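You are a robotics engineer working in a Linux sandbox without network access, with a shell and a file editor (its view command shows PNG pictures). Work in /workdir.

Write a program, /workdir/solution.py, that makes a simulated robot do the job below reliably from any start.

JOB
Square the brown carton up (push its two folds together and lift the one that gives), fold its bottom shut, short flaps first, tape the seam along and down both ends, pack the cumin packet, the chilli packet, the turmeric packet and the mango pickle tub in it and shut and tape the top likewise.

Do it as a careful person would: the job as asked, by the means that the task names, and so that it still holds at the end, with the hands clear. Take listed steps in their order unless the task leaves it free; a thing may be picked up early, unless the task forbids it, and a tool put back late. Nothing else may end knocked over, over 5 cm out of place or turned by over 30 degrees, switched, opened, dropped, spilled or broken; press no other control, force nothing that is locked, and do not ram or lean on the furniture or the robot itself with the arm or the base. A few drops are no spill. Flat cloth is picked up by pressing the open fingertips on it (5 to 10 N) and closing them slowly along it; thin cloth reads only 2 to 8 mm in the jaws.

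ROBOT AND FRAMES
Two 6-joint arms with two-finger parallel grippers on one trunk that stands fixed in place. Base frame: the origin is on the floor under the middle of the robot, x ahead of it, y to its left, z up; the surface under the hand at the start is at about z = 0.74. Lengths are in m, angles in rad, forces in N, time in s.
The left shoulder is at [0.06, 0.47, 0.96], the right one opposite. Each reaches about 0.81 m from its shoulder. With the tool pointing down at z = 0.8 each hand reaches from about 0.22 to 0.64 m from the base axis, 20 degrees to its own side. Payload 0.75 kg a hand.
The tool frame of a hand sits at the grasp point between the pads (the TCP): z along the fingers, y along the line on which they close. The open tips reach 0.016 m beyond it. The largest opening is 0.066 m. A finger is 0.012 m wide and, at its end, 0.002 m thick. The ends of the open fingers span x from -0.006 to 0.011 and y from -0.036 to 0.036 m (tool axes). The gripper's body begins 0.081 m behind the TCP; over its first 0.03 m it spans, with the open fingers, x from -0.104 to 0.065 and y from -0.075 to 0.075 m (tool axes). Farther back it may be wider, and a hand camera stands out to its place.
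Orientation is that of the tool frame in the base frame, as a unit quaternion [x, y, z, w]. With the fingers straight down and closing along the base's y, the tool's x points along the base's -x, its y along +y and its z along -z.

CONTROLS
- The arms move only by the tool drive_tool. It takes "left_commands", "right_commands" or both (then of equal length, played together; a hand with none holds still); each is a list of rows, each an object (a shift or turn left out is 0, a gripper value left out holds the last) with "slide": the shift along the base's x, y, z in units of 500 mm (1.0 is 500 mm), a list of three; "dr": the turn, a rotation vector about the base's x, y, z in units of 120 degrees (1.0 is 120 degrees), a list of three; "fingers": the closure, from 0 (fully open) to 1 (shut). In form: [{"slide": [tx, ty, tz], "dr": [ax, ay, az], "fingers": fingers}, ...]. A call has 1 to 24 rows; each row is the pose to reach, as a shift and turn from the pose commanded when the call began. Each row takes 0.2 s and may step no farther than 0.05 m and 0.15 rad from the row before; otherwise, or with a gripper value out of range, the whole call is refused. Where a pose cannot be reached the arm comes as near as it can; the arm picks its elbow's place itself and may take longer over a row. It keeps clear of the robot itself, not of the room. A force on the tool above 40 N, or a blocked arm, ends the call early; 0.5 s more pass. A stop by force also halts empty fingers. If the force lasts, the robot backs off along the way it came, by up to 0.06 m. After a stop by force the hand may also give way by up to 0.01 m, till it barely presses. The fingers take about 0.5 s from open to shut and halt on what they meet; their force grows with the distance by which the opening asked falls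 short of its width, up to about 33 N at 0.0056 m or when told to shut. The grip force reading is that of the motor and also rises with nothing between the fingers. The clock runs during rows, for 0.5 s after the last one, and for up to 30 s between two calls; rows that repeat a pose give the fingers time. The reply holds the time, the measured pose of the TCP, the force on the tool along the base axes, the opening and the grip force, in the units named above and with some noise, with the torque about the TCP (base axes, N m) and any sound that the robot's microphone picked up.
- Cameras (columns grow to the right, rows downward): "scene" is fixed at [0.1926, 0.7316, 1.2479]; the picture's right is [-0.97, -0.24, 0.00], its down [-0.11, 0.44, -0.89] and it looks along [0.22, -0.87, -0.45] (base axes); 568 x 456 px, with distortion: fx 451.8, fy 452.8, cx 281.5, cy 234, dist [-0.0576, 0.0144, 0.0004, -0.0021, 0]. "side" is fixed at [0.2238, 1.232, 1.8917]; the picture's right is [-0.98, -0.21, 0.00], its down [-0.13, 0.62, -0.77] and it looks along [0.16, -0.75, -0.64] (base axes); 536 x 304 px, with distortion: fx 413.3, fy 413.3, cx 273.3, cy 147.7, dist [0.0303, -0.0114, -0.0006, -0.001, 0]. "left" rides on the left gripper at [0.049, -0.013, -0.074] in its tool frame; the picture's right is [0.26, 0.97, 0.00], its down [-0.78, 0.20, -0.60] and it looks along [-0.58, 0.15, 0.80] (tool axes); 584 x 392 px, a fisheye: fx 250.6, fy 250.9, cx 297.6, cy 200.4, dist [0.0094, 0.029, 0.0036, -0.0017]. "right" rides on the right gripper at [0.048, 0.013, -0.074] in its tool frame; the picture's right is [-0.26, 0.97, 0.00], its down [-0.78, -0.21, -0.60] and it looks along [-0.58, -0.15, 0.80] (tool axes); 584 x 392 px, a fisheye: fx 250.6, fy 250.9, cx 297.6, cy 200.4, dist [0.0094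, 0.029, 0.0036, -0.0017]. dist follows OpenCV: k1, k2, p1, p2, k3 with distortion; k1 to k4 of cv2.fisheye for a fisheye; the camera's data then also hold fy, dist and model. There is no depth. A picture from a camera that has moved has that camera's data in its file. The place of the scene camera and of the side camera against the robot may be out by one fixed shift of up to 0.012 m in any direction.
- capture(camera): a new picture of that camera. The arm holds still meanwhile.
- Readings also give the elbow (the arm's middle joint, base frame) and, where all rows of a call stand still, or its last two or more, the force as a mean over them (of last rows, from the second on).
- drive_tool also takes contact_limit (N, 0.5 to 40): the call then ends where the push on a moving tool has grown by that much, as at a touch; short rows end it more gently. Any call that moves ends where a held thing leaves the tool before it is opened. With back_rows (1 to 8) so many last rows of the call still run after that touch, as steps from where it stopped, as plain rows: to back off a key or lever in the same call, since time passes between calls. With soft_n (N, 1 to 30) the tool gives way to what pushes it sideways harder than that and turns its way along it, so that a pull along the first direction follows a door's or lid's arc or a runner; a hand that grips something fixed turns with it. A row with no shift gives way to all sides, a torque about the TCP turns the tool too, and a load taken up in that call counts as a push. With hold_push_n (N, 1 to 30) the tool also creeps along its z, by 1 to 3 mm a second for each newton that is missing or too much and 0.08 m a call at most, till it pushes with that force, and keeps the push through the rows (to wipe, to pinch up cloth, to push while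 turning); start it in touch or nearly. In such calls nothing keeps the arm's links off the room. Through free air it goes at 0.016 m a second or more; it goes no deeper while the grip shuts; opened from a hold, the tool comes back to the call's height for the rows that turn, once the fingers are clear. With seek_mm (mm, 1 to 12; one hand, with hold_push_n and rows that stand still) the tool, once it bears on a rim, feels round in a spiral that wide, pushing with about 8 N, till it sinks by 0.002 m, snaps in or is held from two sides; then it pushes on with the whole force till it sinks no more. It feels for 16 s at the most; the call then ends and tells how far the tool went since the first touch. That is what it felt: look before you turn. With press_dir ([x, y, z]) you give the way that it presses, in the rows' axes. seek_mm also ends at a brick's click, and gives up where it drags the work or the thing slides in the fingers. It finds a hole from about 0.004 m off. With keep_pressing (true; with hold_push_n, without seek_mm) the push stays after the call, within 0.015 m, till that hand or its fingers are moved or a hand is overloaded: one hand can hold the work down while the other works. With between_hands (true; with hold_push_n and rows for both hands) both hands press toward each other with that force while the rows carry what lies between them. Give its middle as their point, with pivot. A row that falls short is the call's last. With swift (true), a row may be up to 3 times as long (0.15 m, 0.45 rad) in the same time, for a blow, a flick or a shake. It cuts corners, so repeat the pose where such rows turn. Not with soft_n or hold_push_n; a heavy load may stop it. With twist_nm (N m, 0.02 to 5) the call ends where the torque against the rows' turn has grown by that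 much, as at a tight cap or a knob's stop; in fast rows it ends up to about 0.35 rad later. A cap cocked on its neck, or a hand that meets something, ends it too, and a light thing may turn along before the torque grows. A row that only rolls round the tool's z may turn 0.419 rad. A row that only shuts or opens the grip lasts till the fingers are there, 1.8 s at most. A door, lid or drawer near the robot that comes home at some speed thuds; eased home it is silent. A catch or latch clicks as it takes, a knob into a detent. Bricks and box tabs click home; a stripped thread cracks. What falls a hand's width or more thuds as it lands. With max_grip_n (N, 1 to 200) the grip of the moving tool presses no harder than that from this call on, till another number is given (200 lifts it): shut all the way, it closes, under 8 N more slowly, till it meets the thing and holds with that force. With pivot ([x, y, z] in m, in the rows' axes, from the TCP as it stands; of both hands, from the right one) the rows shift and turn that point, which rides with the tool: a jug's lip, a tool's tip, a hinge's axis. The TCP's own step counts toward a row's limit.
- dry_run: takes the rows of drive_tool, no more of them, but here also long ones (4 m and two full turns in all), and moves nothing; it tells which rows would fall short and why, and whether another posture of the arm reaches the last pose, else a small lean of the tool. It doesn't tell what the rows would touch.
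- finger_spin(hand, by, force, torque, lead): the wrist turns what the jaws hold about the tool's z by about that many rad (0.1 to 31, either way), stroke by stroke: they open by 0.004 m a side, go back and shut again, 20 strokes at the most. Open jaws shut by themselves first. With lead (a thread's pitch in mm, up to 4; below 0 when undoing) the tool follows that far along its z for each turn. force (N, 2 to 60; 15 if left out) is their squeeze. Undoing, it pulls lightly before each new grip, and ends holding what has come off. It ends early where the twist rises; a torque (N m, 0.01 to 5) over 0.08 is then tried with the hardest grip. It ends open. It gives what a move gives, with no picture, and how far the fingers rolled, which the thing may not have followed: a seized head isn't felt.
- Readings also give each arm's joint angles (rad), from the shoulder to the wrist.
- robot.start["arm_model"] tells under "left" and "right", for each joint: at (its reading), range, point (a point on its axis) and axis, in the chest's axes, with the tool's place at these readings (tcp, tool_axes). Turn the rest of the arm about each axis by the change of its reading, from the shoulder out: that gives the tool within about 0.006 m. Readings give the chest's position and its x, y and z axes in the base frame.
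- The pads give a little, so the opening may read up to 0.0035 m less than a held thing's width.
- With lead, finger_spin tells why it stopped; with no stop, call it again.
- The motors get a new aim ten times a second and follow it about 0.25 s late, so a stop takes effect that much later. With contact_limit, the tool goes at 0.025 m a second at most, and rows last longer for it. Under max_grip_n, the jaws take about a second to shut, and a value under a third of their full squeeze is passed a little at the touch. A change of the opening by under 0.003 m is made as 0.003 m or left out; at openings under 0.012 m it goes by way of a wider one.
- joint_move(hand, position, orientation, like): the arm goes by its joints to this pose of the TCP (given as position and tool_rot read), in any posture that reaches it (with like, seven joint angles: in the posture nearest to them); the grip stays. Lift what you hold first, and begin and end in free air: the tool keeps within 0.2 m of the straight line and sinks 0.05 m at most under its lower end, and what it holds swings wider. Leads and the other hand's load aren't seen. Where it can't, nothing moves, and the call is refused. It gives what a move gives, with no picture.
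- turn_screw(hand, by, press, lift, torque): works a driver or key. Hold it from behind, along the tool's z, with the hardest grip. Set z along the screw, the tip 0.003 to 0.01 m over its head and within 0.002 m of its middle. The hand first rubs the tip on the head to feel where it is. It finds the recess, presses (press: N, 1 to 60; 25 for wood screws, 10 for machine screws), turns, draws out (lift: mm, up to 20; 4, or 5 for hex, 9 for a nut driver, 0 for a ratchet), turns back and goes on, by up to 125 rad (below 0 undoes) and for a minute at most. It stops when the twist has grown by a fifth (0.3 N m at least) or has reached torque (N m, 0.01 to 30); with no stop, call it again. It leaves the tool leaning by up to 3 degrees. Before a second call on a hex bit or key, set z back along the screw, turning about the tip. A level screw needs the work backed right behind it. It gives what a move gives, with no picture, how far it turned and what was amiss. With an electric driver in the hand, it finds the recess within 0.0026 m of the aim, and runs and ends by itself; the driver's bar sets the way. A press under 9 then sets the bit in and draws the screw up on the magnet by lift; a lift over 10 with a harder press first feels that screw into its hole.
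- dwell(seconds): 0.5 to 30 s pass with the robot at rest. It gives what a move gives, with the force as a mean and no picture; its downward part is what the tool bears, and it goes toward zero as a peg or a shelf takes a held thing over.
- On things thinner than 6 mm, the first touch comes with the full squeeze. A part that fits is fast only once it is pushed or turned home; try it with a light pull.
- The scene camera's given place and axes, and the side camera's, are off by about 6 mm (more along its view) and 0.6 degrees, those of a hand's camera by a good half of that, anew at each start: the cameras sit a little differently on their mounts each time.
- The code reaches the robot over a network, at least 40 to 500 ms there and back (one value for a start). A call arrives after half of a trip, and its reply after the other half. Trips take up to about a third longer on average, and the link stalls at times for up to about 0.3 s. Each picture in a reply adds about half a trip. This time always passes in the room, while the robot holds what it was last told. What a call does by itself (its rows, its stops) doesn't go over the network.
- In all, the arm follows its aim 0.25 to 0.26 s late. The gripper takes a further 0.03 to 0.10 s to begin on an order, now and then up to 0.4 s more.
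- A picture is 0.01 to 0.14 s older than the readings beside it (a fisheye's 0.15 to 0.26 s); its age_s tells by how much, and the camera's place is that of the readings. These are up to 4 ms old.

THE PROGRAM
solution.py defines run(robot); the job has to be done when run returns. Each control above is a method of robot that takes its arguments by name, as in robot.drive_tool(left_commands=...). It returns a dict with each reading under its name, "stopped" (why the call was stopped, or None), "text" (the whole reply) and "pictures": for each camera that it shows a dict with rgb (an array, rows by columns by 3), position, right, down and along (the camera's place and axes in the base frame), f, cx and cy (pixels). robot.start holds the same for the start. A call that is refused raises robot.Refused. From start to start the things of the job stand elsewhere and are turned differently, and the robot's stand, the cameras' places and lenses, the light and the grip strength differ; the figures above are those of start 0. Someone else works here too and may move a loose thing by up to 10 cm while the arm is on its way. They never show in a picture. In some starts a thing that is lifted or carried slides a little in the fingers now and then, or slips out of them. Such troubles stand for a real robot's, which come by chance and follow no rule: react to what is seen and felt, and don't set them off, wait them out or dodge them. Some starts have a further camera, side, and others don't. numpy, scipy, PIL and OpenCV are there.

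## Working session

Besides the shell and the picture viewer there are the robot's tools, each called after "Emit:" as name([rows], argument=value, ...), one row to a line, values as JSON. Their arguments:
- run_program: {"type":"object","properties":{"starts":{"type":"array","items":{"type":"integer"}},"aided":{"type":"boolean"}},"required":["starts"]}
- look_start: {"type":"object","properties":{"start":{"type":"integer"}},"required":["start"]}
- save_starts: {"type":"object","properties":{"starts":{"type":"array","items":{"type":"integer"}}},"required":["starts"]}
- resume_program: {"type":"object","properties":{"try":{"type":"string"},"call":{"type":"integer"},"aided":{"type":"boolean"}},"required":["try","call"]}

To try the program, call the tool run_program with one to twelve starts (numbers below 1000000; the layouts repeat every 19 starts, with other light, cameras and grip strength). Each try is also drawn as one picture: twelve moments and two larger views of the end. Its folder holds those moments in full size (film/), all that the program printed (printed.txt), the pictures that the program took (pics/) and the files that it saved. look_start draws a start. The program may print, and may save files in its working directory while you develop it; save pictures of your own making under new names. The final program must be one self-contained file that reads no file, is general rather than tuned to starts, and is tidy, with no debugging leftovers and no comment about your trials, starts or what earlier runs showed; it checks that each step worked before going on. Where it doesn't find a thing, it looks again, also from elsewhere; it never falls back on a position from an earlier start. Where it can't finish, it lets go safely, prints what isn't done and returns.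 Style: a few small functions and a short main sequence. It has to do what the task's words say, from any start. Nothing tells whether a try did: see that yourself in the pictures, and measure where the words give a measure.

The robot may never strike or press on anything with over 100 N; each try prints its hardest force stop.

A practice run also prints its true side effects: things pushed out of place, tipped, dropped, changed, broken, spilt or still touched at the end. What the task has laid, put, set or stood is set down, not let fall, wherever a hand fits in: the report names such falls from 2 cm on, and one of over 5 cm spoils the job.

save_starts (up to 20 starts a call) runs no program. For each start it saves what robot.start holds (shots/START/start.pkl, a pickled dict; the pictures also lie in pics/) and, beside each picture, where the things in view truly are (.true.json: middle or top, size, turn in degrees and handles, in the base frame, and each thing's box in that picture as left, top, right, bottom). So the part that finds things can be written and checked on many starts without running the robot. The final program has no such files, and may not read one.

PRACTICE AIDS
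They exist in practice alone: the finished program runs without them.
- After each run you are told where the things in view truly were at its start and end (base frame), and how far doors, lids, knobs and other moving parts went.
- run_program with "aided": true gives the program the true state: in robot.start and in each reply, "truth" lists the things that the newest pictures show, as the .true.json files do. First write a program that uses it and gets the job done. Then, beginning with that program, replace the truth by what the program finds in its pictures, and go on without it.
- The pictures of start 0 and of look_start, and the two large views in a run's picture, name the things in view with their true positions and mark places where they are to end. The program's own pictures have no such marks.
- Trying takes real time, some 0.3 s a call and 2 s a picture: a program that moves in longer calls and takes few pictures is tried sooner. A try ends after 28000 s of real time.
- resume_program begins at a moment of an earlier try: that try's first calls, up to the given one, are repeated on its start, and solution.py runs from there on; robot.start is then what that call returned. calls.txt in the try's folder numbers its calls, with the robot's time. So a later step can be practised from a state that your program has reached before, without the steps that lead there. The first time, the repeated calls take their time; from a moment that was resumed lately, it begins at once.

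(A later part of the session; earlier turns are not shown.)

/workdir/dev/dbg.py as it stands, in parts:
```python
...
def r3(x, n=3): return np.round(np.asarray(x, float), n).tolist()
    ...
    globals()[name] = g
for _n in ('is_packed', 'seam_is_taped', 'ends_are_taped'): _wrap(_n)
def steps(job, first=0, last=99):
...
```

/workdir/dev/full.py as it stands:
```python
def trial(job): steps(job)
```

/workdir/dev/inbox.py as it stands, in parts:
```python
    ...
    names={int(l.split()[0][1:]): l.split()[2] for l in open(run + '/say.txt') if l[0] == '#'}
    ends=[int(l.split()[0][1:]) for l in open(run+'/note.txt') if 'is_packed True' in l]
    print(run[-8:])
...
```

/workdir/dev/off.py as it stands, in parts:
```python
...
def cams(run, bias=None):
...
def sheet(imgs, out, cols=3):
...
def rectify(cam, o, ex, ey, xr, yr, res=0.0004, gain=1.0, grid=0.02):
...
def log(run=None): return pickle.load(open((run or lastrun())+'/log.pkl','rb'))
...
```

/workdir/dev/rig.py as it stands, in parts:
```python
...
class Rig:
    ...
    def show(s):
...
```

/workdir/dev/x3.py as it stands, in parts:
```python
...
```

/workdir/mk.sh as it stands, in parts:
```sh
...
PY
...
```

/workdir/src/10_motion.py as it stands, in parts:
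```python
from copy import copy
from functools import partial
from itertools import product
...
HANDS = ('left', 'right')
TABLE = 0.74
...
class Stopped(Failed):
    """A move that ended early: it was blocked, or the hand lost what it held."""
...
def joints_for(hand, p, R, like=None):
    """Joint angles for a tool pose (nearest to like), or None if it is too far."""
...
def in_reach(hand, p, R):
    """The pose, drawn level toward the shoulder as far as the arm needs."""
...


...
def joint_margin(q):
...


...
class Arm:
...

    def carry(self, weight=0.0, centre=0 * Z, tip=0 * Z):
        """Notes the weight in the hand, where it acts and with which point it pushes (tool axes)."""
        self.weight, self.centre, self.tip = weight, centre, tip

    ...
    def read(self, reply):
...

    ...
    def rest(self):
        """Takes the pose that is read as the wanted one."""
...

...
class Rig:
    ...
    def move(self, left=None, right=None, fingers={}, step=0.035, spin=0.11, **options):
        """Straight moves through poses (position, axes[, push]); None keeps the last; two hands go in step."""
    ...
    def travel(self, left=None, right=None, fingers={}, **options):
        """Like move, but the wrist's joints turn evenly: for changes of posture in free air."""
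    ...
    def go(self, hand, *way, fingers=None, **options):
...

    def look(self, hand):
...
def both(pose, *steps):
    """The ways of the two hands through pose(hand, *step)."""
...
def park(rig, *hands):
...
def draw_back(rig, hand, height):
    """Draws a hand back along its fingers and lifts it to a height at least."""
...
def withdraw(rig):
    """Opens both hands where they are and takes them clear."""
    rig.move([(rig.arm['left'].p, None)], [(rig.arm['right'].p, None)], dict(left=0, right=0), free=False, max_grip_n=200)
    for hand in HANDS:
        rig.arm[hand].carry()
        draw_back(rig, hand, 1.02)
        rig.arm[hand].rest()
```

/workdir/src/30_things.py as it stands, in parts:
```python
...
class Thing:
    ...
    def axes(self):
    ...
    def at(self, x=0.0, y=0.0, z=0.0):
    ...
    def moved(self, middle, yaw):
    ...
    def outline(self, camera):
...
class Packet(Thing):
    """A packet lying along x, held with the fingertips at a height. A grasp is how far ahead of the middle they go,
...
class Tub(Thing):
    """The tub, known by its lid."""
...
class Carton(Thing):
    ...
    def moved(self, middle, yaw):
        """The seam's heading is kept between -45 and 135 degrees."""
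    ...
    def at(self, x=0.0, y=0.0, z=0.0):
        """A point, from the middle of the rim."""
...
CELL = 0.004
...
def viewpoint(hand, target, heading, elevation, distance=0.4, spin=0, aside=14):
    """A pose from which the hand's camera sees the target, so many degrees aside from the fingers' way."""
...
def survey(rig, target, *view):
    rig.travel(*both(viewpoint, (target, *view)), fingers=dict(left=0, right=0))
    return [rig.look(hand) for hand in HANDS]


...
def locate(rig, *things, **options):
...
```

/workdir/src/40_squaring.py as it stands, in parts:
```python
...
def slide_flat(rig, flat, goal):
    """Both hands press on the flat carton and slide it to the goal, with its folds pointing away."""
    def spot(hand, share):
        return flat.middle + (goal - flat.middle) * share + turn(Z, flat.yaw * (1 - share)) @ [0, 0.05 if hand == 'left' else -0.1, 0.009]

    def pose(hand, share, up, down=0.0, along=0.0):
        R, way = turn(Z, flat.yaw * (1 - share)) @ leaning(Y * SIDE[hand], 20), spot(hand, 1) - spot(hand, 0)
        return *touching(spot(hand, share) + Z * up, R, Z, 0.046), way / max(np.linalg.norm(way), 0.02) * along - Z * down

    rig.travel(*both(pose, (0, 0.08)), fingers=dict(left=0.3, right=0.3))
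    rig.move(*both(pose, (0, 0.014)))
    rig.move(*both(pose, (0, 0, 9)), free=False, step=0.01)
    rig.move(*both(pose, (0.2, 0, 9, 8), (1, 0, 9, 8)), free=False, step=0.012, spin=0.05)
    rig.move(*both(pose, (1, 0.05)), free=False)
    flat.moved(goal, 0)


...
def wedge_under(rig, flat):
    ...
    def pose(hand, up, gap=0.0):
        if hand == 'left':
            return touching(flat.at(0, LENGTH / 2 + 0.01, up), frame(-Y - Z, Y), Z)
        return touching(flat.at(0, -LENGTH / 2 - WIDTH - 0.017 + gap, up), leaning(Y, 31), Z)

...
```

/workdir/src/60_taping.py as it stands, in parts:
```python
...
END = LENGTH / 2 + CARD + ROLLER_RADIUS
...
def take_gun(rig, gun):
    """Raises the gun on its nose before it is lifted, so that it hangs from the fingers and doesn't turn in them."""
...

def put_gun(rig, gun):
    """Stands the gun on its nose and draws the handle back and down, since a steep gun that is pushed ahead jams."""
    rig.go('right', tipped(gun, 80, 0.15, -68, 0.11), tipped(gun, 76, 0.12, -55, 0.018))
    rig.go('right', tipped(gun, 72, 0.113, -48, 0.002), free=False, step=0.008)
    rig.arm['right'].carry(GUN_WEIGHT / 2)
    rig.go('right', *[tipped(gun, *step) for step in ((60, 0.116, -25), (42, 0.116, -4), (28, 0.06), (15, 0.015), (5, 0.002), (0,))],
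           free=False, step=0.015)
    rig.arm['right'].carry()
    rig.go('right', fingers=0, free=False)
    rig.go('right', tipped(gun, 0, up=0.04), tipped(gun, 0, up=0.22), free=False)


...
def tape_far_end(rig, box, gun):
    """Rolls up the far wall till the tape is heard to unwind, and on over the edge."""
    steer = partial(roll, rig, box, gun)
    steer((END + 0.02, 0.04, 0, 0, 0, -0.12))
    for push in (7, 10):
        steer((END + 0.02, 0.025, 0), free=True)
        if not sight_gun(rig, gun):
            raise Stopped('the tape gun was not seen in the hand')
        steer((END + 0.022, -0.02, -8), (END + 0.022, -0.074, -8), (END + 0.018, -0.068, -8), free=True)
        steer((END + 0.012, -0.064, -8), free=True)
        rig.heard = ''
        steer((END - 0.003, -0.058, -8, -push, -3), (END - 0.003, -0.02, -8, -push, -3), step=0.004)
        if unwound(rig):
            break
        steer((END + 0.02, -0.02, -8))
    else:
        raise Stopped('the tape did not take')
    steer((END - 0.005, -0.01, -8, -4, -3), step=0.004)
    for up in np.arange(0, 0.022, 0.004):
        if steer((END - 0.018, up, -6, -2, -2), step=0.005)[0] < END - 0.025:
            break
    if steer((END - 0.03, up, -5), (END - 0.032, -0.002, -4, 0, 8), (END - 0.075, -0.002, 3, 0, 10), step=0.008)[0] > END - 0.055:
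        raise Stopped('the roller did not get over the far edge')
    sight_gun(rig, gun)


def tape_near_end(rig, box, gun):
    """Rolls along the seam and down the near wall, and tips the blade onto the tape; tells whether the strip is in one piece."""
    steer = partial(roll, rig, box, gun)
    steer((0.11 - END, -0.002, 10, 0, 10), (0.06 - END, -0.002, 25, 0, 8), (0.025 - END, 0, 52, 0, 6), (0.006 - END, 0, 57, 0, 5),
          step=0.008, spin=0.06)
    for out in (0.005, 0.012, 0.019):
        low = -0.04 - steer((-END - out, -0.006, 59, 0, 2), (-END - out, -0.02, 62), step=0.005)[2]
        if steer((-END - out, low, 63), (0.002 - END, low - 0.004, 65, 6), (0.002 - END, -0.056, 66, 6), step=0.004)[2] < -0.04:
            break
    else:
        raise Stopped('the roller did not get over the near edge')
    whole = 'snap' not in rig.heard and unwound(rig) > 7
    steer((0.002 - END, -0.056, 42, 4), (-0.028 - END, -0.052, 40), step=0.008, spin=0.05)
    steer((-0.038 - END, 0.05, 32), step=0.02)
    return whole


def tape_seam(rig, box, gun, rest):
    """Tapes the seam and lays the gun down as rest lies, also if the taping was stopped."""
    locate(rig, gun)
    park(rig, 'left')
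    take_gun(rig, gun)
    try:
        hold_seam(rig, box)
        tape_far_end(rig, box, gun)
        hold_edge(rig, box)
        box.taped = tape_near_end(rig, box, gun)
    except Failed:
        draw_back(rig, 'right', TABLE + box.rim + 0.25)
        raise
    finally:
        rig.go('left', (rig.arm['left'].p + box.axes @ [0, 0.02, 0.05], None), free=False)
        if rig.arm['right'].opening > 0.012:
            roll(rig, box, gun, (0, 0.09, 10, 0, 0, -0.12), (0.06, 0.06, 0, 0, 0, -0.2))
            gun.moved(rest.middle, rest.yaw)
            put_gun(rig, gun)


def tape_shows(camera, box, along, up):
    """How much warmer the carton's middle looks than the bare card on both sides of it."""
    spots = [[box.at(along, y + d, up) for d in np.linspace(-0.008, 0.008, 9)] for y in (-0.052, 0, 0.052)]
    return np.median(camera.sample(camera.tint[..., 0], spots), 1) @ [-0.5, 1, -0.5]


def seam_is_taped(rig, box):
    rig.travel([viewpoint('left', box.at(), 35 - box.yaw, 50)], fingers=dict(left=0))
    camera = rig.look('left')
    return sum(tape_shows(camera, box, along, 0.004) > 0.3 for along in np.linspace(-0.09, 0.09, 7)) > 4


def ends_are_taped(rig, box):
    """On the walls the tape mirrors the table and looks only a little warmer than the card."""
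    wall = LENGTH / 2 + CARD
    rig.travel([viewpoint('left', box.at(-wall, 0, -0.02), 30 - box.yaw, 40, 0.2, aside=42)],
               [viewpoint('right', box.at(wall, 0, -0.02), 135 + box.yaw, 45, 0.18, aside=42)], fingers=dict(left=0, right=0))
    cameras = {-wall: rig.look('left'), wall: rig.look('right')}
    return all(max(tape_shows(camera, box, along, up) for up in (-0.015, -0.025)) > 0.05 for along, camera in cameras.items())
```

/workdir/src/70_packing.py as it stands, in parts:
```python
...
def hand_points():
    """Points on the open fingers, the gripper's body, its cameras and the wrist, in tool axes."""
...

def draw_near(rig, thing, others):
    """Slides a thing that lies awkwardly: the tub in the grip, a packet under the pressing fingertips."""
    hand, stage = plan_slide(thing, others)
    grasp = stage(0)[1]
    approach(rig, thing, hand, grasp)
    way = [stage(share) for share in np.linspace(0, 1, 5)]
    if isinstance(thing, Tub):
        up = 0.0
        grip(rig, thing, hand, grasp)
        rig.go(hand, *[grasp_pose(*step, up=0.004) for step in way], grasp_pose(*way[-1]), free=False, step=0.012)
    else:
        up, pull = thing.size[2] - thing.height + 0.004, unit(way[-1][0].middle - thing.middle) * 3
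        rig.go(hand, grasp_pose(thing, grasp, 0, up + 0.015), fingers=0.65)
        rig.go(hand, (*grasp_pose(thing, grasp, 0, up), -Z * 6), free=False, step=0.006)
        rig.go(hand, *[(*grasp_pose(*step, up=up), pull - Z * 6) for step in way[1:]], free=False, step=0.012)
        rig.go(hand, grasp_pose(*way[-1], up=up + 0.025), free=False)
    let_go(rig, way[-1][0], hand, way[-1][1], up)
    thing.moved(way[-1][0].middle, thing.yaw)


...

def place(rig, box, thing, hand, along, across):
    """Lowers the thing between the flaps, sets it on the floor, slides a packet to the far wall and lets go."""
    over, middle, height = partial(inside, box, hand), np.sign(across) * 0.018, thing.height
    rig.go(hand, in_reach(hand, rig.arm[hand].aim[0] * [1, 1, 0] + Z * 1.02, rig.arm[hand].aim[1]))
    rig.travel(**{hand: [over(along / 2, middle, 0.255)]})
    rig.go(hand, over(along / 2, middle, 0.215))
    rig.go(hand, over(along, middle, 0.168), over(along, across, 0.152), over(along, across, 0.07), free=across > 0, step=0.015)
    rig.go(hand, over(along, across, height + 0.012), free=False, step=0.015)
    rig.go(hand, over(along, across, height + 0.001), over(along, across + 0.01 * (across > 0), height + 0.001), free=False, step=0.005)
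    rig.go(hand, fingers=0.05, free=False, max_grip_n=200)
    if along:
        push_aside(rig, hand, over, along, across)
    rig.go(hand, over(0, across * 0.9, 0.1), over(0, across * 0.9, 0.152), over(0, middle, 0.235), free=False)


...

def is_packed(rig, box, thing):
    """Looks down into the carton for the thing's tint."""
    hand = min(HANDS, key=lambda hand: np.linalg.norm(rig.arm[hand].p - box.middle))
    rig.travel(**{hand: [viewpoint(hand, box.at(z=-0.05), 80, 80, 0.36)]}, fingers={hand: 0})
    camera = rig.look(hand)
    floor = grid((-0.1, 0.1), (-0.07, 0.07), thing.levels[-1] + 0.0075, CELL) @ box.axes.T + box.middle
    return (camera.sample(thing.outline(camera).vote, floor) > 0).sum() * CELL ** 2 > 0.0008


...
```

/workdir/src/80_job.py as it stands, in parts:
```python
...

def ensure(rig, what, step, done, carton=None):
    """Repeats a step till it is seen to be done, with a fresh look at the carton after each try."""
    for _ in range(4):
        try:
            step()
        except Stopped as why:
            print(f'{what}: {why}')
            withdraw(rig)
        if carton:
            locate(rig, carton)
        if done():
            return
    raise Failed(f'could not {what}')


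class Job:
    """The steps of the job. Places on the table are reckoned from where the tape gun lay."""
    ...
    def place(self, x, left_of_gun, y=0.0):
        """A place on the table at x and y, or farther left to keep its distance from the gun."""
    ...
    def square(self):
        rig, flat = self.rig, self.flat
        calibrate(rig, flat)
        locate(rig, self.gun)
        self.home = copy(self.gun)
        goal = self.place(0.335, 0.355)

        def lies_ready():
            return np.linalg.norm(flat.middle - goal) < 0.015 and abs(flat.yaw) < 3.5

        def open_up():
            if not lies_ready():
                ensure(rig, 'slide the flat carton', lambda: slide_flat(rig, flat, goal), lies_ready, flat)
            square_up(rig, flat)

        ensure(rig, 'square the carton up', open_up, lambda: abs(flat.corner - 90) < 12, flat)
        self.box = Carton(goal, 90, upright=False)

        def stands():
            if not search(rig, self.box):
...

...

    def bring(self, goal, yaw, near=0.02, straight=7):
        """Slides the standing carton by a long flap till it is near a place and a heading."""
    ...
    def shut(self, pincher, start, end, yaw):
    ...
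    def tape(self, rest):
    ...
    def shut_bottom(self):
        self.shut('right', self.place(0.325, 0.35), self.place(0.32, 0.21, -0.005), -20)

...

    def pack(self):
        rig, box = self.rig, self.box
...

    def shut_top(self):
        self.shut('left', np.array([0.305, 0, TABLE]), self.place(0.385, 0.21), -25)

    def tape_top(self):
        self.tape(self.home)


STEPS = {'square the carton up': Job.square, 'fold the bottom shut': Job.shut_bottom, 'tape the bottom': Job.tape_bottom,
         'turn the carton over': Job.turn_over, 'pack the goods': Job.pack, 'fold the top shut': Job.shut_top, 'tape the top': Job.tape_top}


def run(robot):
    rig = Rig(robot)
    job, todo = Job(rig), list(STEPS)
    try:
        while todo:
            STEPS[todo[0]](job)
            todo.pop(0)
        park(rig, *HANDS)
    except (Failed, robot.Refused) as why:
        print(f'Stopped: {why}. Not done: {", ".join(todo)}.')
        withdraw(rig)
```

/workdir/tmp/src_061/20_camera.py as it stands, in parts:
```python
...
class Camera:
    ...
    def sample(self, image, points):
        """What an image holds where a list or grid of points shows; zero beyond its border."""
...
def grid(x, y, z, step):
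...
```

```bash
cd /workdir && cat > tmp/t.py <<'E'
exec(open('/workdir/dev/off.py').read())
for s in (244,231,229,235):
    run=f'/workdir/runs/065_start{s}'; out=[]
    for c in [c for c in cams(run) if 33<=c.n<=46]:
        P=grid((0.3,0.37),(0.2,0.4),TABLE,0.001); v=np.median(c.sample(c.light,P),1)
        d=v[:-2]-v[2:]; out.append((c.n,round(0.2+0.001*(d.argmax()+1),3),int(d.max())))
    print(s,out)
E
python3 tmp/t.py; awk '/^#4(3[3-9]|4[0-7]) /' runs/065_start232/say.txt | cut -c1-200 | tail -6; grep -h "slide_flat" runs/065*/say.txt | awk '{for(i=1;i<=NF;i++) if($i ~ /^C\[/) printf "%s %s  ", $i, $(i+1); if(NR%5==0) print ""}' | cut -c40- | head -20
```

```text
244 [(33, np.float64(0.201), 0), (34, np.float64(0.218), 17), (36, np.float64(0.201), 0), (37, np.float64(0.316), 1), (44, np.float64(0.37), 45), (45, np.float64(0.22), 9)]
231 [(33, np.float64(0.201), 0), (34, np.float64(0.217), 20), (41, np.float64(0.363), 45), (42, np.float64(0.217), 10)]
229 [(33, np.float64(0.201), 0), (34, np.float64(0.215), 24), (36, np.float64(0.201), 0), (37, np.float64(0.217), 1), (44, np.float64(0.368), 35), (45, np.float64(0.217), 24)]
235 [(33, np.float64(0.201), 0), (34, np.float64(0.326), 17), (41, np.float64(0.328), 21), (42, np.float64(0.322), 13)]
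#441 808s fold_far_flap L[282,122,855] e[2,2,11] 10d F[-1,2,10] o2 C[358,56,793] -62 90 ft=65 lt=97  
#443 815s fold_far_flap L[295,129,882] e[1,3,7] 9d F[2,-2,-6] o2 C[357,59,795] -61 90 ft=34 rt=82  
#444 816s fold_far_flap L[295,129,882] e[1,4,8] 10d F[2,-1,-9] o19 C[358,60,792] -61 90 ft=34 rt=82  
#445 818s fold_far_flap L[264,190,882] e[14,-25,7] 10d F[1,-4,5] o19 C[358,60,792] -61 90 ft=34 rt=82  
#446 820s fold_far_flap L[277,165,989] e[15,-27,9] 9d F[0,1,-8] o19 C[358,60,792] -61 90 ft=34 rt=82  
#447 825s survey L[217,153,1088] e[15,-24,9] 8d F[2,-2,-3] o66 R[217,-105,1088] e[0,0,3] 1d F[4,9,4] o66 C[358,60,792] -61 90 ft=34 rt=82  
[385,70,742] -90  C[338,86,742] -90  C[328,88,742] -91  
 C[395,65,742] -116  C[340,102,742] -93  C[337,102,742] -93  
[324,39,742] -80  C[326,94,742] -92  C[323,96,742] -94  
[346,79,742] -76  C[342,77,742] -79  C[336,78,742] -80  
[336,78,742] -80  C[336,76,742] -86  C[331,78,742] -88  
 C[382,169,742] -86  C[332,189,742] -90  C[319,193,742] -92  
 C[385,170,742] -90  C[333,188,742] -92  C[321,190,742] -93  
[358,89,742] -85  C[335,98,742] -89  C[326,99,742] -90  
[385,70,742] -90  C[335,87,742] -90  C[326,90,742] -91  
[405,71,742] -85  C[336,82,742] -89  C[327,83,742] -89  
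 C[403,74,742] -113  C[342,99,742] -94  C[331,101,742] -93  
 C[331,101,742] -93  C[335,99,742] -91  C[336,97,742] -91  
[385,70,742] -90  C[342,84,742] -90  C[331,86,742] -90  
[390,91,742] -90  C[340,108,742] -89  C[327,111,742] -90  
```

```bash
cd /workdir && cp -r src tmp/src_065 && python3 - <<'E'
import re
def sub(f,a,b):
    s=open('src/'+f).read(); assert s.count(a)==1,(f,a,s.count(a)); open('src/'+f,'w').write(s.replace(a,b))
sub('10_motion.py','from copy import copy\n','from contextlib import suppress\nfrom copy import copy\n')
sub('10_motion.py','''    """Opens both hands where they are and takes them clear."""
    rig.move([(rig.arm['left'].p, None)], [(rig.arm['right'].p, None)], dict(left=0, right=0), free=False, max_grip_n=200)
    for hand in HANDS:
        rig.arm[hand].carry()
        draw_back(rig, hand, 1.02)
        rig.arm[hand].rest()
''','''    """Eases both hands, lets go of what they hold and takes them clear."""
    fingers = {hand: 0 for hand, arm in rig.arm.items() if arm.opening > 0.001}
    with suppress(Stopped):
        rig.move(*[[(arm.p, None)] for arm in rig.arm.values()], fingers, free=False, max_grip_n=200)
    for hand, arm in rig.arm.items():
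        arm.carry()
        with suppress(Stopped):
            draw_back(rig, hand, 1.02)
        arm.rest()
''')
sub('30_things.py','''    rig.travel(*both(viewpoint, (target, *view)), fingers=dict(left=0, right=0))
    return''','''    """Pictures from both hands."""
    try:
        rig.travel(*both(viewpoint, (target, *view)), fingers=dict(left=0, right=0))
    except Stopped:
        withdraw(rig)
    return''')
sub('40_squaring.py','(1, 0, 9, 8)), free','(0.9, 0, 9, 8), (1, 0, 9)), free')
sub('40_squaring.py','LENGTH / 2 + 0.01, up)','LENGTH / 2 + 0.009, up)')
sub('80_job.py','self.place(0.335, 0.355)','self.place(0.335, 0.332)')
sub('80_job.py','self.place(0.325, 0.35)','self.place(0.325, 0.335)')
sub('60_taping.py','''    steer = partial(roll, rig, box, gun)
    steer((0.11 - END''','''    steer, arm = partial(roll, rig, box, gun), rig.arm['right']
    steer((0.11 - END''')
sub('60_taping.py','''        if steer((-END - out, low, 63), (0.002 - END, low - 0.004, 65, 6), (0.002 - END, -0.056, 66, 6), step=0.004)[2] < -0.04:
            break
''','''        seated = arm.opening
        steer((-END - out, low, 64), (0.002 - END, low - 0.004, 67, 4), step=0.004)
        push = 4 if arm.opening > seated + 0.0004 else 6
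        if steer((0.002 - END, low - 0.009, 68, push), (0.002 - END, -0.056, 68, push), step=0.004)[2] < -0.04:
            break
''')
sub('60_taping.py','''tells whether the strip is in one piece."""
''','''tells whether the strip is in one piece.

    A gun that pries the fingers apart is pushed more gently, or its blade would meet the wall too soon."""
''')
sub('60_taping.py','''def tape_shows(camera, box, along, up):
    """How much warmer the carton's middle looks than the bare card on both sides of it."""''','''def tape_shows(camera, image, box, along, up):
    """How much more an image holds on the carton's middle than on the bare card on both sides of it."""''')
sub('60_taping.py','camera.sample(camera.tint[..., 0], spots)','camera.sample(image, spots)')
sub('60_taping.py','tape_shows(camera, box, along, 0.004)','tape_shows(camera, camera.tint[..., 0], box, along, 0.004)')
sub('60_taping.py','''    """On the walls the tape mirrors the table and looks only a little warmer than the card."""
''','''    """On the walls the tape looks warmer than the card or, where it mirrors the table, brighter."""
    def shows(camera, along):
        image = camera.tint[..., 0] + np.log(camera.light + 4)
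        return max(tape_shows(camera, image, box, along, up) for up in (-0.015, -0.025)) > 0.13

''')
sub('60_taping.py','''    cameras = {-wall: rig.look('left'), wall: rig.look('right')}
    return all(max(tape_shows(camera, box, along, up) for up in (-0.015, -0.025)) > 0.05 for along, camera in cameras.items())
''','''    return shows(rig.look('left'), -wall) and shows(rig.look('right'), wall)
''')
sub('70_packing.py','def place(rig, box, thing, hand, along, across):','def place(rig, box, thing, hand, along, across, to_end=False):')
sub('70_packing.py','''    rig.go(hand, over(along, across, height + 0.012), free=False, step=0.015)
''','''    rig.go(hand, over(along, across, height + 0.012), free=False, step=0.015)
    if arm.p[2] - arm.aim[0][2] + thing.size[2] > 0.078:
        raise Stopped(f'the {thing.name} does not go down')
''')
sub('70_packing.py','over, middle, height = partial(inside, box, hand), np.sign(across) * 0.018, thing.height\n    rig.go(hand, in_reach(hand, rig.arm[hand].aim[0] * [1, 1, 0] + Z * 1.02, rig.arm[hand].aim[1]))',
 'arm, over, middle, height = rig.arm[hand], partial(inside, box, hand), np.sign(across) * 0.018, thing.height\n    rig.go(hand, in_reach(hand, arm.aim[0] * [1, 1, 0] + Z * 1.02, arm.aim[1]))')
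sub('70_packing.py','    if along:\n','    if to_end:\n')
s=open('src/70_packing.py').read(); a=s.index('def is_packed'); b=s.index('def carry')
s=s[:a]+'''def along_inside(rig, box, thing):
    """Looks down into the carton: how far along the seam the thing lies, or nan if it doesn't show."""
    floor = grid((-0.1, 0.1), (-0.07, 0.07), thing.levels[-1] + 0.0075, CELL)
    for view in ((85, 68), (60, 66)):
        seen = [floor[camera.sample(thing.outline(camera).vote, floor @ box.axes.T + box.middle) > 0]
                for camera in survey(rig, box.at(z=-0.05), *view)]
        if max(map(len, seen)) * CELL ** 2 > 0.0007:
            return np.vstack(seen)[:, 0].mean()
    return np.nan


'''+s[b:]; open('src/70_packing.py','w').write(s)
sub('70_packing.py','''            draw_near(rig, thing, others)
''','''            draw_near(rig, thing, others)
            locate(rig, box)
''')
s=open('src/80_job.py').read(); a=s.index('    def pack(self)'); b=s.index('    def shut_top')
s=s[:a]+'''    def pack_first(self, goods, *spot):
        """Packs the first of the goods that lie on the table."""
        rig, box, thing = self.rig, self.box, goods[0]
        self.bring(PACKING_PLACE, 90, 0.025, 8)
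        ensure(rig, f'pack the {thing.name}', lambda: pack(rig, box, thing, goods[1:], self.gun, spot),
               lambda: np.isfinite(along_inside(rig, box, thing)), box)

    def pack(self):
        """The packets go side by side along the far wall, the outer ones first, and the tub to the near wall."""
        goods = [Packet('cumin packet'), Packet('chilli packet'), Packet('turmeric packet'), Tub('mango pickle tub')]
        self.pack_first(goods, 0.02, 0.044, True)
        self.pack_first(goods[1:], -0.02, 0.044, True)
        gap = np.mean([along_inside(self.rig, self.box, thing) for thing in goods[:2]])
        self.pack_first(goods[2:], np.clip(np.nan_to_num(gap), -0.018, 0.018), 0.045)
        self.pack_first(goods[3:], 0, -0.058)

'''+s[b:]
s=s.replace("self.shut('left', np.array([0.305, 0, TABLE]),","self.shut('left', PACKING_PLACE,").replace('def ensure(','PACKING_PLACE = np.array([0.305, 0, TABLE])\n\n\ndef ensure(',1)
open('src/80_job.py','w').write(s)
E
sed -i "s/'is_packed', 'seam/'along_inside', 'seam/" dev/dbg.py; sed -i "s/if 'is_packed True' in l/if 'is_packed True' in l or 'along_inside' in l/" dev/inbox.py
cat > tmp/t.py <<'E'
exec(open('/workdir/dev/off.py').read())
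for v in ((85,68),(60,66)):
  for h in HANDS:
    p,R=viewpoint(h,np.array([0.305,0,0.793]),*v); P=p+hand_points()@R.T; print(v,h,r3(p),'cam',r3(p+R@[0.049,0,-0.074]),'min|y|',r3(np.abs(P[:,1]).min()),r3(joint_margin(joints_for(h,p,R)),2))
E
python3 tmp/t.py; cat runs/061_start105/note.txt | tail -22 | cut -c1-200; grep -l "left the\|leaves\|slip" runs/0[3-6]*/note.txt
```

```text
(85, 68) left [0.297, 0.091, 1.097] cam [0.292, 0.149, 1.164] min|y| 0.0 0.55
(85, 68) right [0.297, -0.091, 1.097] cam [0.292, -0.149, 1.164] min|y| 0.0 0.55
(60, 66) left [0.254, 0.088, 1.094] cam [0.224, 0.141, 1.158] min|y| 0.002 0.66
(60, 66) right [0.254, -0.088, 1.094] cam [0.224, -0.141, 1.158] min|y| 0.002 0.66
#89 ===== 1 fold the bottom shut 142s
#97 carton ok [0.7, 0.98] [322,105,88] vs expected [-1,2,-1] err [13,-2,0] [0,76,0,76]  lb=79 rb=78
#114 carton ok [0.94, 0.97] [325,105,89] vs expected [3,0,1] err [13,-2,0] [42,88,0,88]  bb=43 rb=86
#125 carton ok [0.93, 0.87] [321,0,-19] vs expected [1,5,1] err [10,-2,0] [42,88,0,88]  bb=42 rb=86
#135 carton ok [0.9, 0.88] [324,5,-20] vs expected [4,4,0] err [11,-1,-1] [52,88,52,88]  bb=53 fb=52
#135 ===== 2 tape the bottom 251s
#138 tape ok [0.82, 0.92] [423,-263,-2] vs expected [2,-2,0]    
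#142 tape ok [0.92, 0.69] [423,-263,-2] vs expected [1,-1,-1] err [9,-4,0]   
#152 SIGHT 0.81 seen [1,-1,0] true [2,7,4] roller err [7,0,5]
#154 SIGHT 0.5 seen [1,-1,0] true [1,5,4] roller err [5,0,4]
#156 tape_far_end  rip, rip 
#158 tape_far_end  rip, rip 
#159 SIGHT 0.73 seen [1,0,2] true [2,5,2] roller err [5,0,2]
#164 tape_near_end  rip, rip, rip, rip rip 
#166 tape_near_end  rip 
#171 draw_back  snap 
#174 put_gun  thud stopped in row 5 (right hand): the held thing left the tool; the commanded pose is now the measured one
#180 carton ok [0.92, 0.98] [325,11,-19] vs expected [0,6,0] err [11,-1,0] [90,90,90,90]  
#183 tape NOT FOUND [0.28, 0.0] [420,-291,-2] vs expected [0,0,0] err [55,41,9]   
#186 tape NOT FOUND [0.31, 0.0] [420,-291,-2] vs expected [0,0,0]    
#189 tape NOT FOUND [0.29, 0.16] [420,-291,-2] vs expected [0,0,0] err [55,41,9]   
#189 EXC Failed('the tape gun was not found') ['steps', 'tape_bottom', 'tape', 'ensure', '<lambda>', 'tape_seam', 'locate']
runs/059_start2/note.txt
runs/060_start8/note.txt
runs/061_start105/note.txt
runs/061_start109/note.txt
```

```bash
cd /workdir && sed -i 's/for view in ((85, 68), (60, 66)):/for view in ((85, 63), (55, 62)):/' src/70_packing.py && sed -i 's/((85,68),(60,66))/((85,63),(55,62),(85,62))/' tmp/t.py && python3 tmp/t.py | grep left; for r in runs/059_start2 runs/060_start8 runs/061_start105 runs/061_start109; do echo $r; grep -B3 -A1 -m1 "left the tool" $r/say.txt | cut -c1-190; done; ls runs/061_start105 runs/061_start105/film
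```

```text
(85, 63) left [0.295, 0.117, 1.088] cam [0.289, 0.181, 1.149] min|y| 0.03 0.71
(55, 62) left [0.235, 0.1, 1.086] cam [0.197, 0.154, 1.146] min|y| 0.018 0.79
(85, 62) left [0.294, 0.122, 1.086] cam [0.289, 0.187, 1.146] min|y| 0.037 0.74
runs/059_start2
#190 373s take_gun R[373,-261,802] e[1,-2,1] 0d F[3,1,3] o66 C[363,70,866] 155 90   
#191 374s take_gun R[373,-261,762] e[1,1,1] 0d F[-2,-4,6] o66 C[363,70,866] 155 90   
#192 375s take_gun R[373,-261,762] e[2,2,0] 1d F[-3,-1,2] o22 C[363,70,866] 155 90   
#193 379s take_gun R[373,-261,912] e[0,1,-47] 24d F[4,2,0] o0 C[363,70,866] 155 90   stopped in row 13 (right hand): the held thing left the tool; the commanded pose is now the measured one
take_gun  stopped in row 13 (right hand): the held thing left the tool; the commanded pose is now the measured one
runs/060_start8
#222 479s pick L[599,74,776] e[2,1,-1] 0d F[-8,5,2] o51 C[380,1,792] -90 90   
#223 480s pick L[599,74,806] e[1,4,-10] 1d F[13,-11,-7] o49 C[380,1,792] -90 90   
#224 482s pick L[581,80,919] e[1,0,3] 1d F[0,0,-6] o49 C[380,1,792] -90 90   
#225 484s place L[581,80,1020] e[0,-1,2] 1d F[3,-4,3] o8 C[380,1,792] -90 90   stopped in row 3 (left hand): the held thing left the tool; the commanded pose is now the measured one
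place  stopped in row 3 (left hand): the held thing left the tool; the commanded pose is now the measured one
runs/061_start105
draw_back  snap 
#172 341s tape_seam L[353,88,984] e[-2,-1,2] 0d F[0,0,-6] o0 C[339,84,866] 161 90   
#173 346s tape_seam R[348,-210,1177] e[0,-2,1] 0d F[-1,2,0] o22 C[339,84,866] 161 90   
#174 348s put_gun R[463,-332,953] e[-72,55,170] 36d F[-2,0,-1] o0 C[339,84,866] 161 90   thud stopped in row 5 (right hand): the held thing left the tool; the commanded pose is now the measu
put_gun  thud stopped in row 5 (right hand): the held thing left the tool; the commanded pose is now the measured one
runs/061_start109
#306 609s pick R[583,-52,773] e[0,-1,0] 0d F[-12,-12,4] o66 C[390,8,792] -90 90   
#307 610s pick R[583,-52,773] e[2,0,1] 0d F[-12,-12,6] o51 C[390,8,792] -90 90   
#308 612s pick R[583,-52,803] e[2,-2,-7] 1d F[12,13,-7] o50 C[390,8,792] -90 90   
#309 614s pick R[564,-57,916] e[19,-1,-111] 1d F[-7,-6,1] o10 C[390,8,792] -90 90   stopped in row 1 (right hand): the held thing left the tool; the commanded pose is now the measured one
pick  stopped in row 1 (right hand): the held thing left the tool; the commanded pose is now the measured one
runs/061_start105:
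calls.txt
film
film.png
log.pkl
note.txt
pics
printed.txt
say.txt
solution.py

runs/061_start105/film:
00_0s.png
01_25s.png
02_43s.png
03_69s.png
04_85s.png
05_110s.png
06_132s.png
07_172s.png
08_206s.png
09_260s.png
10_306s.png
11_367s.png
```

```bash
cd /workdir && cat runs/061_start105/printed.txt | head -5; cat > tmp/t.py <<'E'
exec(open('/workdir/dev/off.py').read())
run='/workdir/runs/061_start105'; C={c.n:c for c in cams(run)}
print([ (k,v) for k,v in C[189].e['TRUTH'].items() if 'gun' in k]); print([ (k,v) for k,v in C[138].e['TRUTH'].items() if 'gun' in k])
ims=[]
for n in (137,138,182,183,188,189):
    c=C[n]; t=c.e['TRUTH']['blue tape gun']['centre']
    ims.append(rectify(c,[t[0],t[1],0.775],-Y,-X,(-0.2,0.2),(-0.2,0.2),0.001,1.3,0))
sheet(ims,'/workdir/tmp/a.png',3)
E
python3 tmp/t.py
```

```text
tape the seam: stopped in row 5 (right hand): the held thing left the tool; the commanded pose is now the measured one
Failed('the tape gun was not found')
[('blue tape gun', {'name': 'blue tape gun', 'centre': [0.365, -0.332, 0.768], 'size': [0.307, 0.125, 0.058], 'yaw': 169.0, 'tilt': 179, 'foot_top_z': [0.735, 0.801], 'handles': [[0.454, -0.367, 0.766]], 'n': 189})]
[('blue tape gun', {'name': 'blue tape gun', 'centre': [0.414, -0.259, 0.769], 'size': [0.307, 0.125, 0.058], 'yaw': -2.0, 'tilt': 0, 'foot_top_z': [0.74, 0.798], 'handles': [[0.32, -0.273, 0.769]], 'n': 115})]
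```

View /workdir/tmp/a.png

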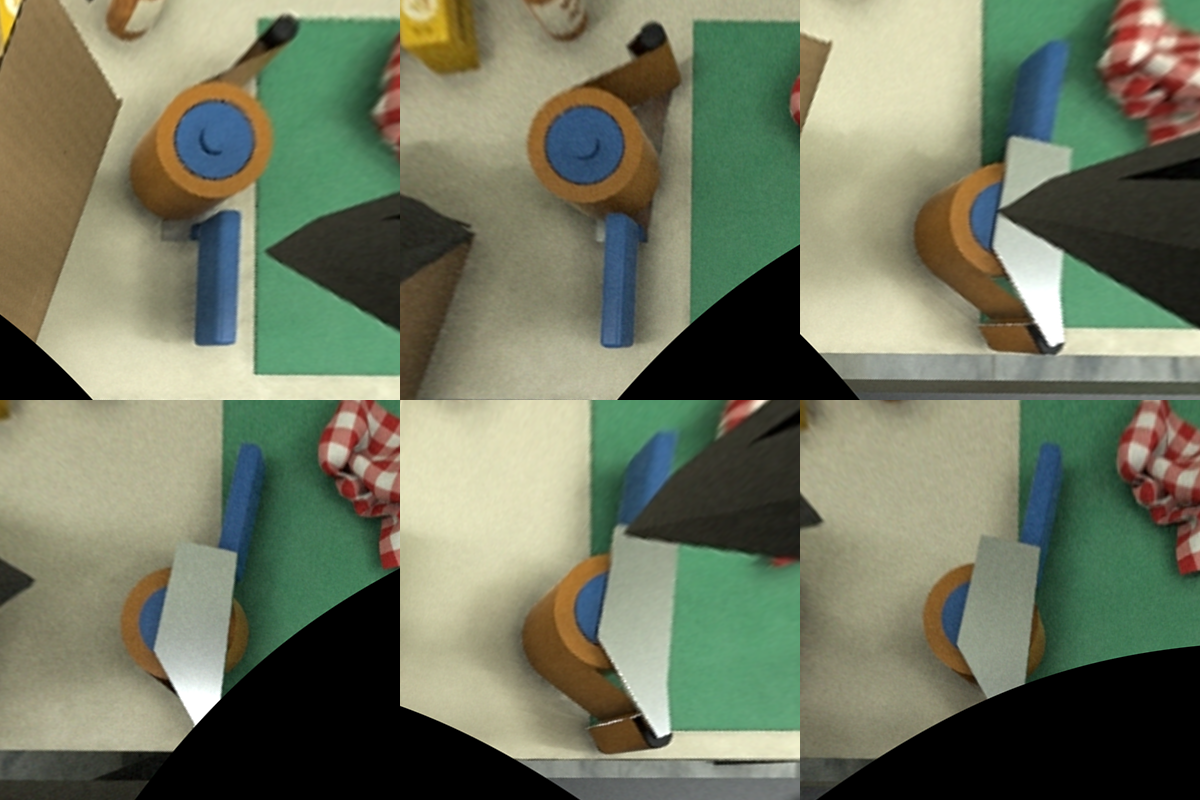

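```bash
cd /workdir && python3 - <<'E'
def sub(f,a,b):
    s=open('src/'+f).read(); assert s.count(a)==1,(f,a,s.count(a)); open('src/'+f,'w').write(s.replace(a,b))
sub('80_job.py','''        self.tape(self.home)

''','''        self.tape(self.home)

    def tidy(self):
        rig, gun, home = self.rig, self.gun, self.home

        def lies_home():
            return np.linalg.norm(gun.middle - home.middle) < 0.035 and np.trace(gun.axes.T @ home.axes) > 2.85

        def put_back():
            park(rig, 'left')
            take_gun(rig, gun)
            put_gun(rig, gun, home)

        locate(rig, gun)
        if not lies_home():
            ensure(rig, 'put the tape gun back', put_back, lies_home, gun)

''')
sub('80_job.py',"""'turn the carton over': Job.turn_over, 'pack the goods': Job.pack, 'fold the top shut': Job.shut_top, 'tape the top': Job.tape_top}""",
"""'turn the carton over': Job.turn_over, 'pack the goods': Job.pack, 'fold the top shut': Job.shut_top,
         'tape the top': Job.tape_top, 'put the tape gun back': Job.tidy}""")
sub('80_job.py','def ensure(rig, what, step, done, carton=None):\n    """Repeats a step till it is seen to be done, with a fresh look at the carton after each try."""',
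 'def ensure(rig, what, step, done, thing=None):\n    """Repeats a step till it is seen to be done, with a fresh look at a thing after each try."""')
sub('80_job.py','        if carton:\n            locate(rig, carton)','        if thing:\n            locate(rig, thing)')
sub('60_taping.py','''def put_gun(rig, gun):
    """Stands the gun on its nose and draws the handle back and down, since a steep gun that is pushed ahead jams."""
''','''def put_gun(rig, gun, rest):
    """Lays the gun as rest lies: stands it on its nose and draws the handle back and down, since a steep gun jams if pushed ahead."""
    gun.moved(rest.middle, rest.yaw)
''')
sub('60_taping.py','''            gun.moved(rest.middle, rest.yaw)
            put_gun(rig, gun)
''','''            put_gun(rig, gun, rest)
''')
E
./mk.sh dev/x3.py; cat fk.sh; timeout 500 ./fk.sh 1 2>&1 | tail -5
```

```text
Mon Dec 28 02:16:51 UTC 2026
#!/bin/bash
cd /workdir; ./mk.sh dev/full.py
one() { for s in "$@"; do echo "== $s"; timeout 250 python3 dev/fake.py $s 2>&1 | sed -n '/===== 2/,$p' | grep -v "\(survey\|fold_\|roll_carton\|=====\)" | cut -c1-150; done; }
one 0 1 2 3 4 5 6 7 8 9 > tmp/f1.txt & one 10 11 12 13 14 15 16 17 18 > tmp/f2.txt; wait
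grep -h "Failed\|Error\|EXC" tmp/f?.txt | cut -c1-200 | head
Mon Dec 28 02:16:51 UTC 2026
```

```bash
cd /workdir && pkill -f dev/fake.py; cat tmp/f1.txt tmp/f2.txt | tail -30 | cut -c1-150; ./mk.sh dev/x3.py; python3 -m pyflakes solution.py 2>&1 | head
```

```text
== 0
== 1
== 2
== 3
== 4
== 5
== 6
== 7
== 8
== 9
== 10
== 11
== 12
== 13
== 14
== 15
== 16
== 17
== 18
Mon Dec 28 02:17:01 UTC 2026
python3.13: No module named pyflakes
```

```bash
cd /workdir && ./mk.sh dev/full.py; (time timeout 280 python3 dev/fake.py 1) 2>&1 | tail -12 | cut -c1-200; sed -n 1,60p dev/fake.py | grep -n "is_packed\|is_taped\|ends_are" 
```

```text
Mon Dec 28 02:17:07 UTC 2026
Traceback (most recent call last):
  File "/workdir/dev/fake.py", line 39, in <module>
    for n in ('is_packed', 'seam_is_taped', 'ends_are_taped'): via(n)
                                                               ~~~^^^
  File "/workdir/dev/fake.py", line 33, in via
    f = G[name]
        ~^^^^^^
KeyError: 'is_packed'

real	0m0.342s
user	0m0.505s
sys	0m0.032s
39:for n in ('is_packed', 'seam_is_taped', 'ends_are_taped'): via(n)
40:_it = G['seam_is_taped']; _c = [0]
42:G['seam_is_taped'] = it2
```

```bash
cd /workdir && sed -n 30,46p dev/fake.py | cut -c1-220; sed -i "s/('is_packed', 'seam/('along_inside', 'seam/" dev/fake.py; (time timeout 500 python3 dev/fake.py 1) 2>&1 | tail -7 | cut -c1-200;  ./mk.sh dev/x3.py
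```

```text
    return True
G['recognise'] = rec; G['Outline'] = lambda *a, **k: None; G['LyingCarton'].fit = lambda s, rig, o, pose, **k: (pose, 1)
def via(name):
    f = G[name]
    def g(*a):
        try: f(*a)
        except (AttributeError, G['Stopped']): pass
        return True
    G[name] = g
for n in ('is_packed', 'seam_is_taped', 'ends_are_taped'): via(n)
_it = G['seam_is_taped']; _c = [0]
def it2(*a): _it(*a); _c[0] += 1; return _c[0] != 2
G['seam_is_taped'] = it2
_roll = G['roll']
def roll(*a, **k): return _roll(*a, **k) - [0.008, 0, 0]
G['roll'] = roll
G['sight_gun'] = lambda *a: True
===== 7 put the tape gun back 886s
===== END 894s
end 894.4000000000023 calls 356 pics 105

real	0m14.968s
user	0m15.095s
sys	0m0.067s
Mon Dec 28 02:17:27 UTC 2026
```

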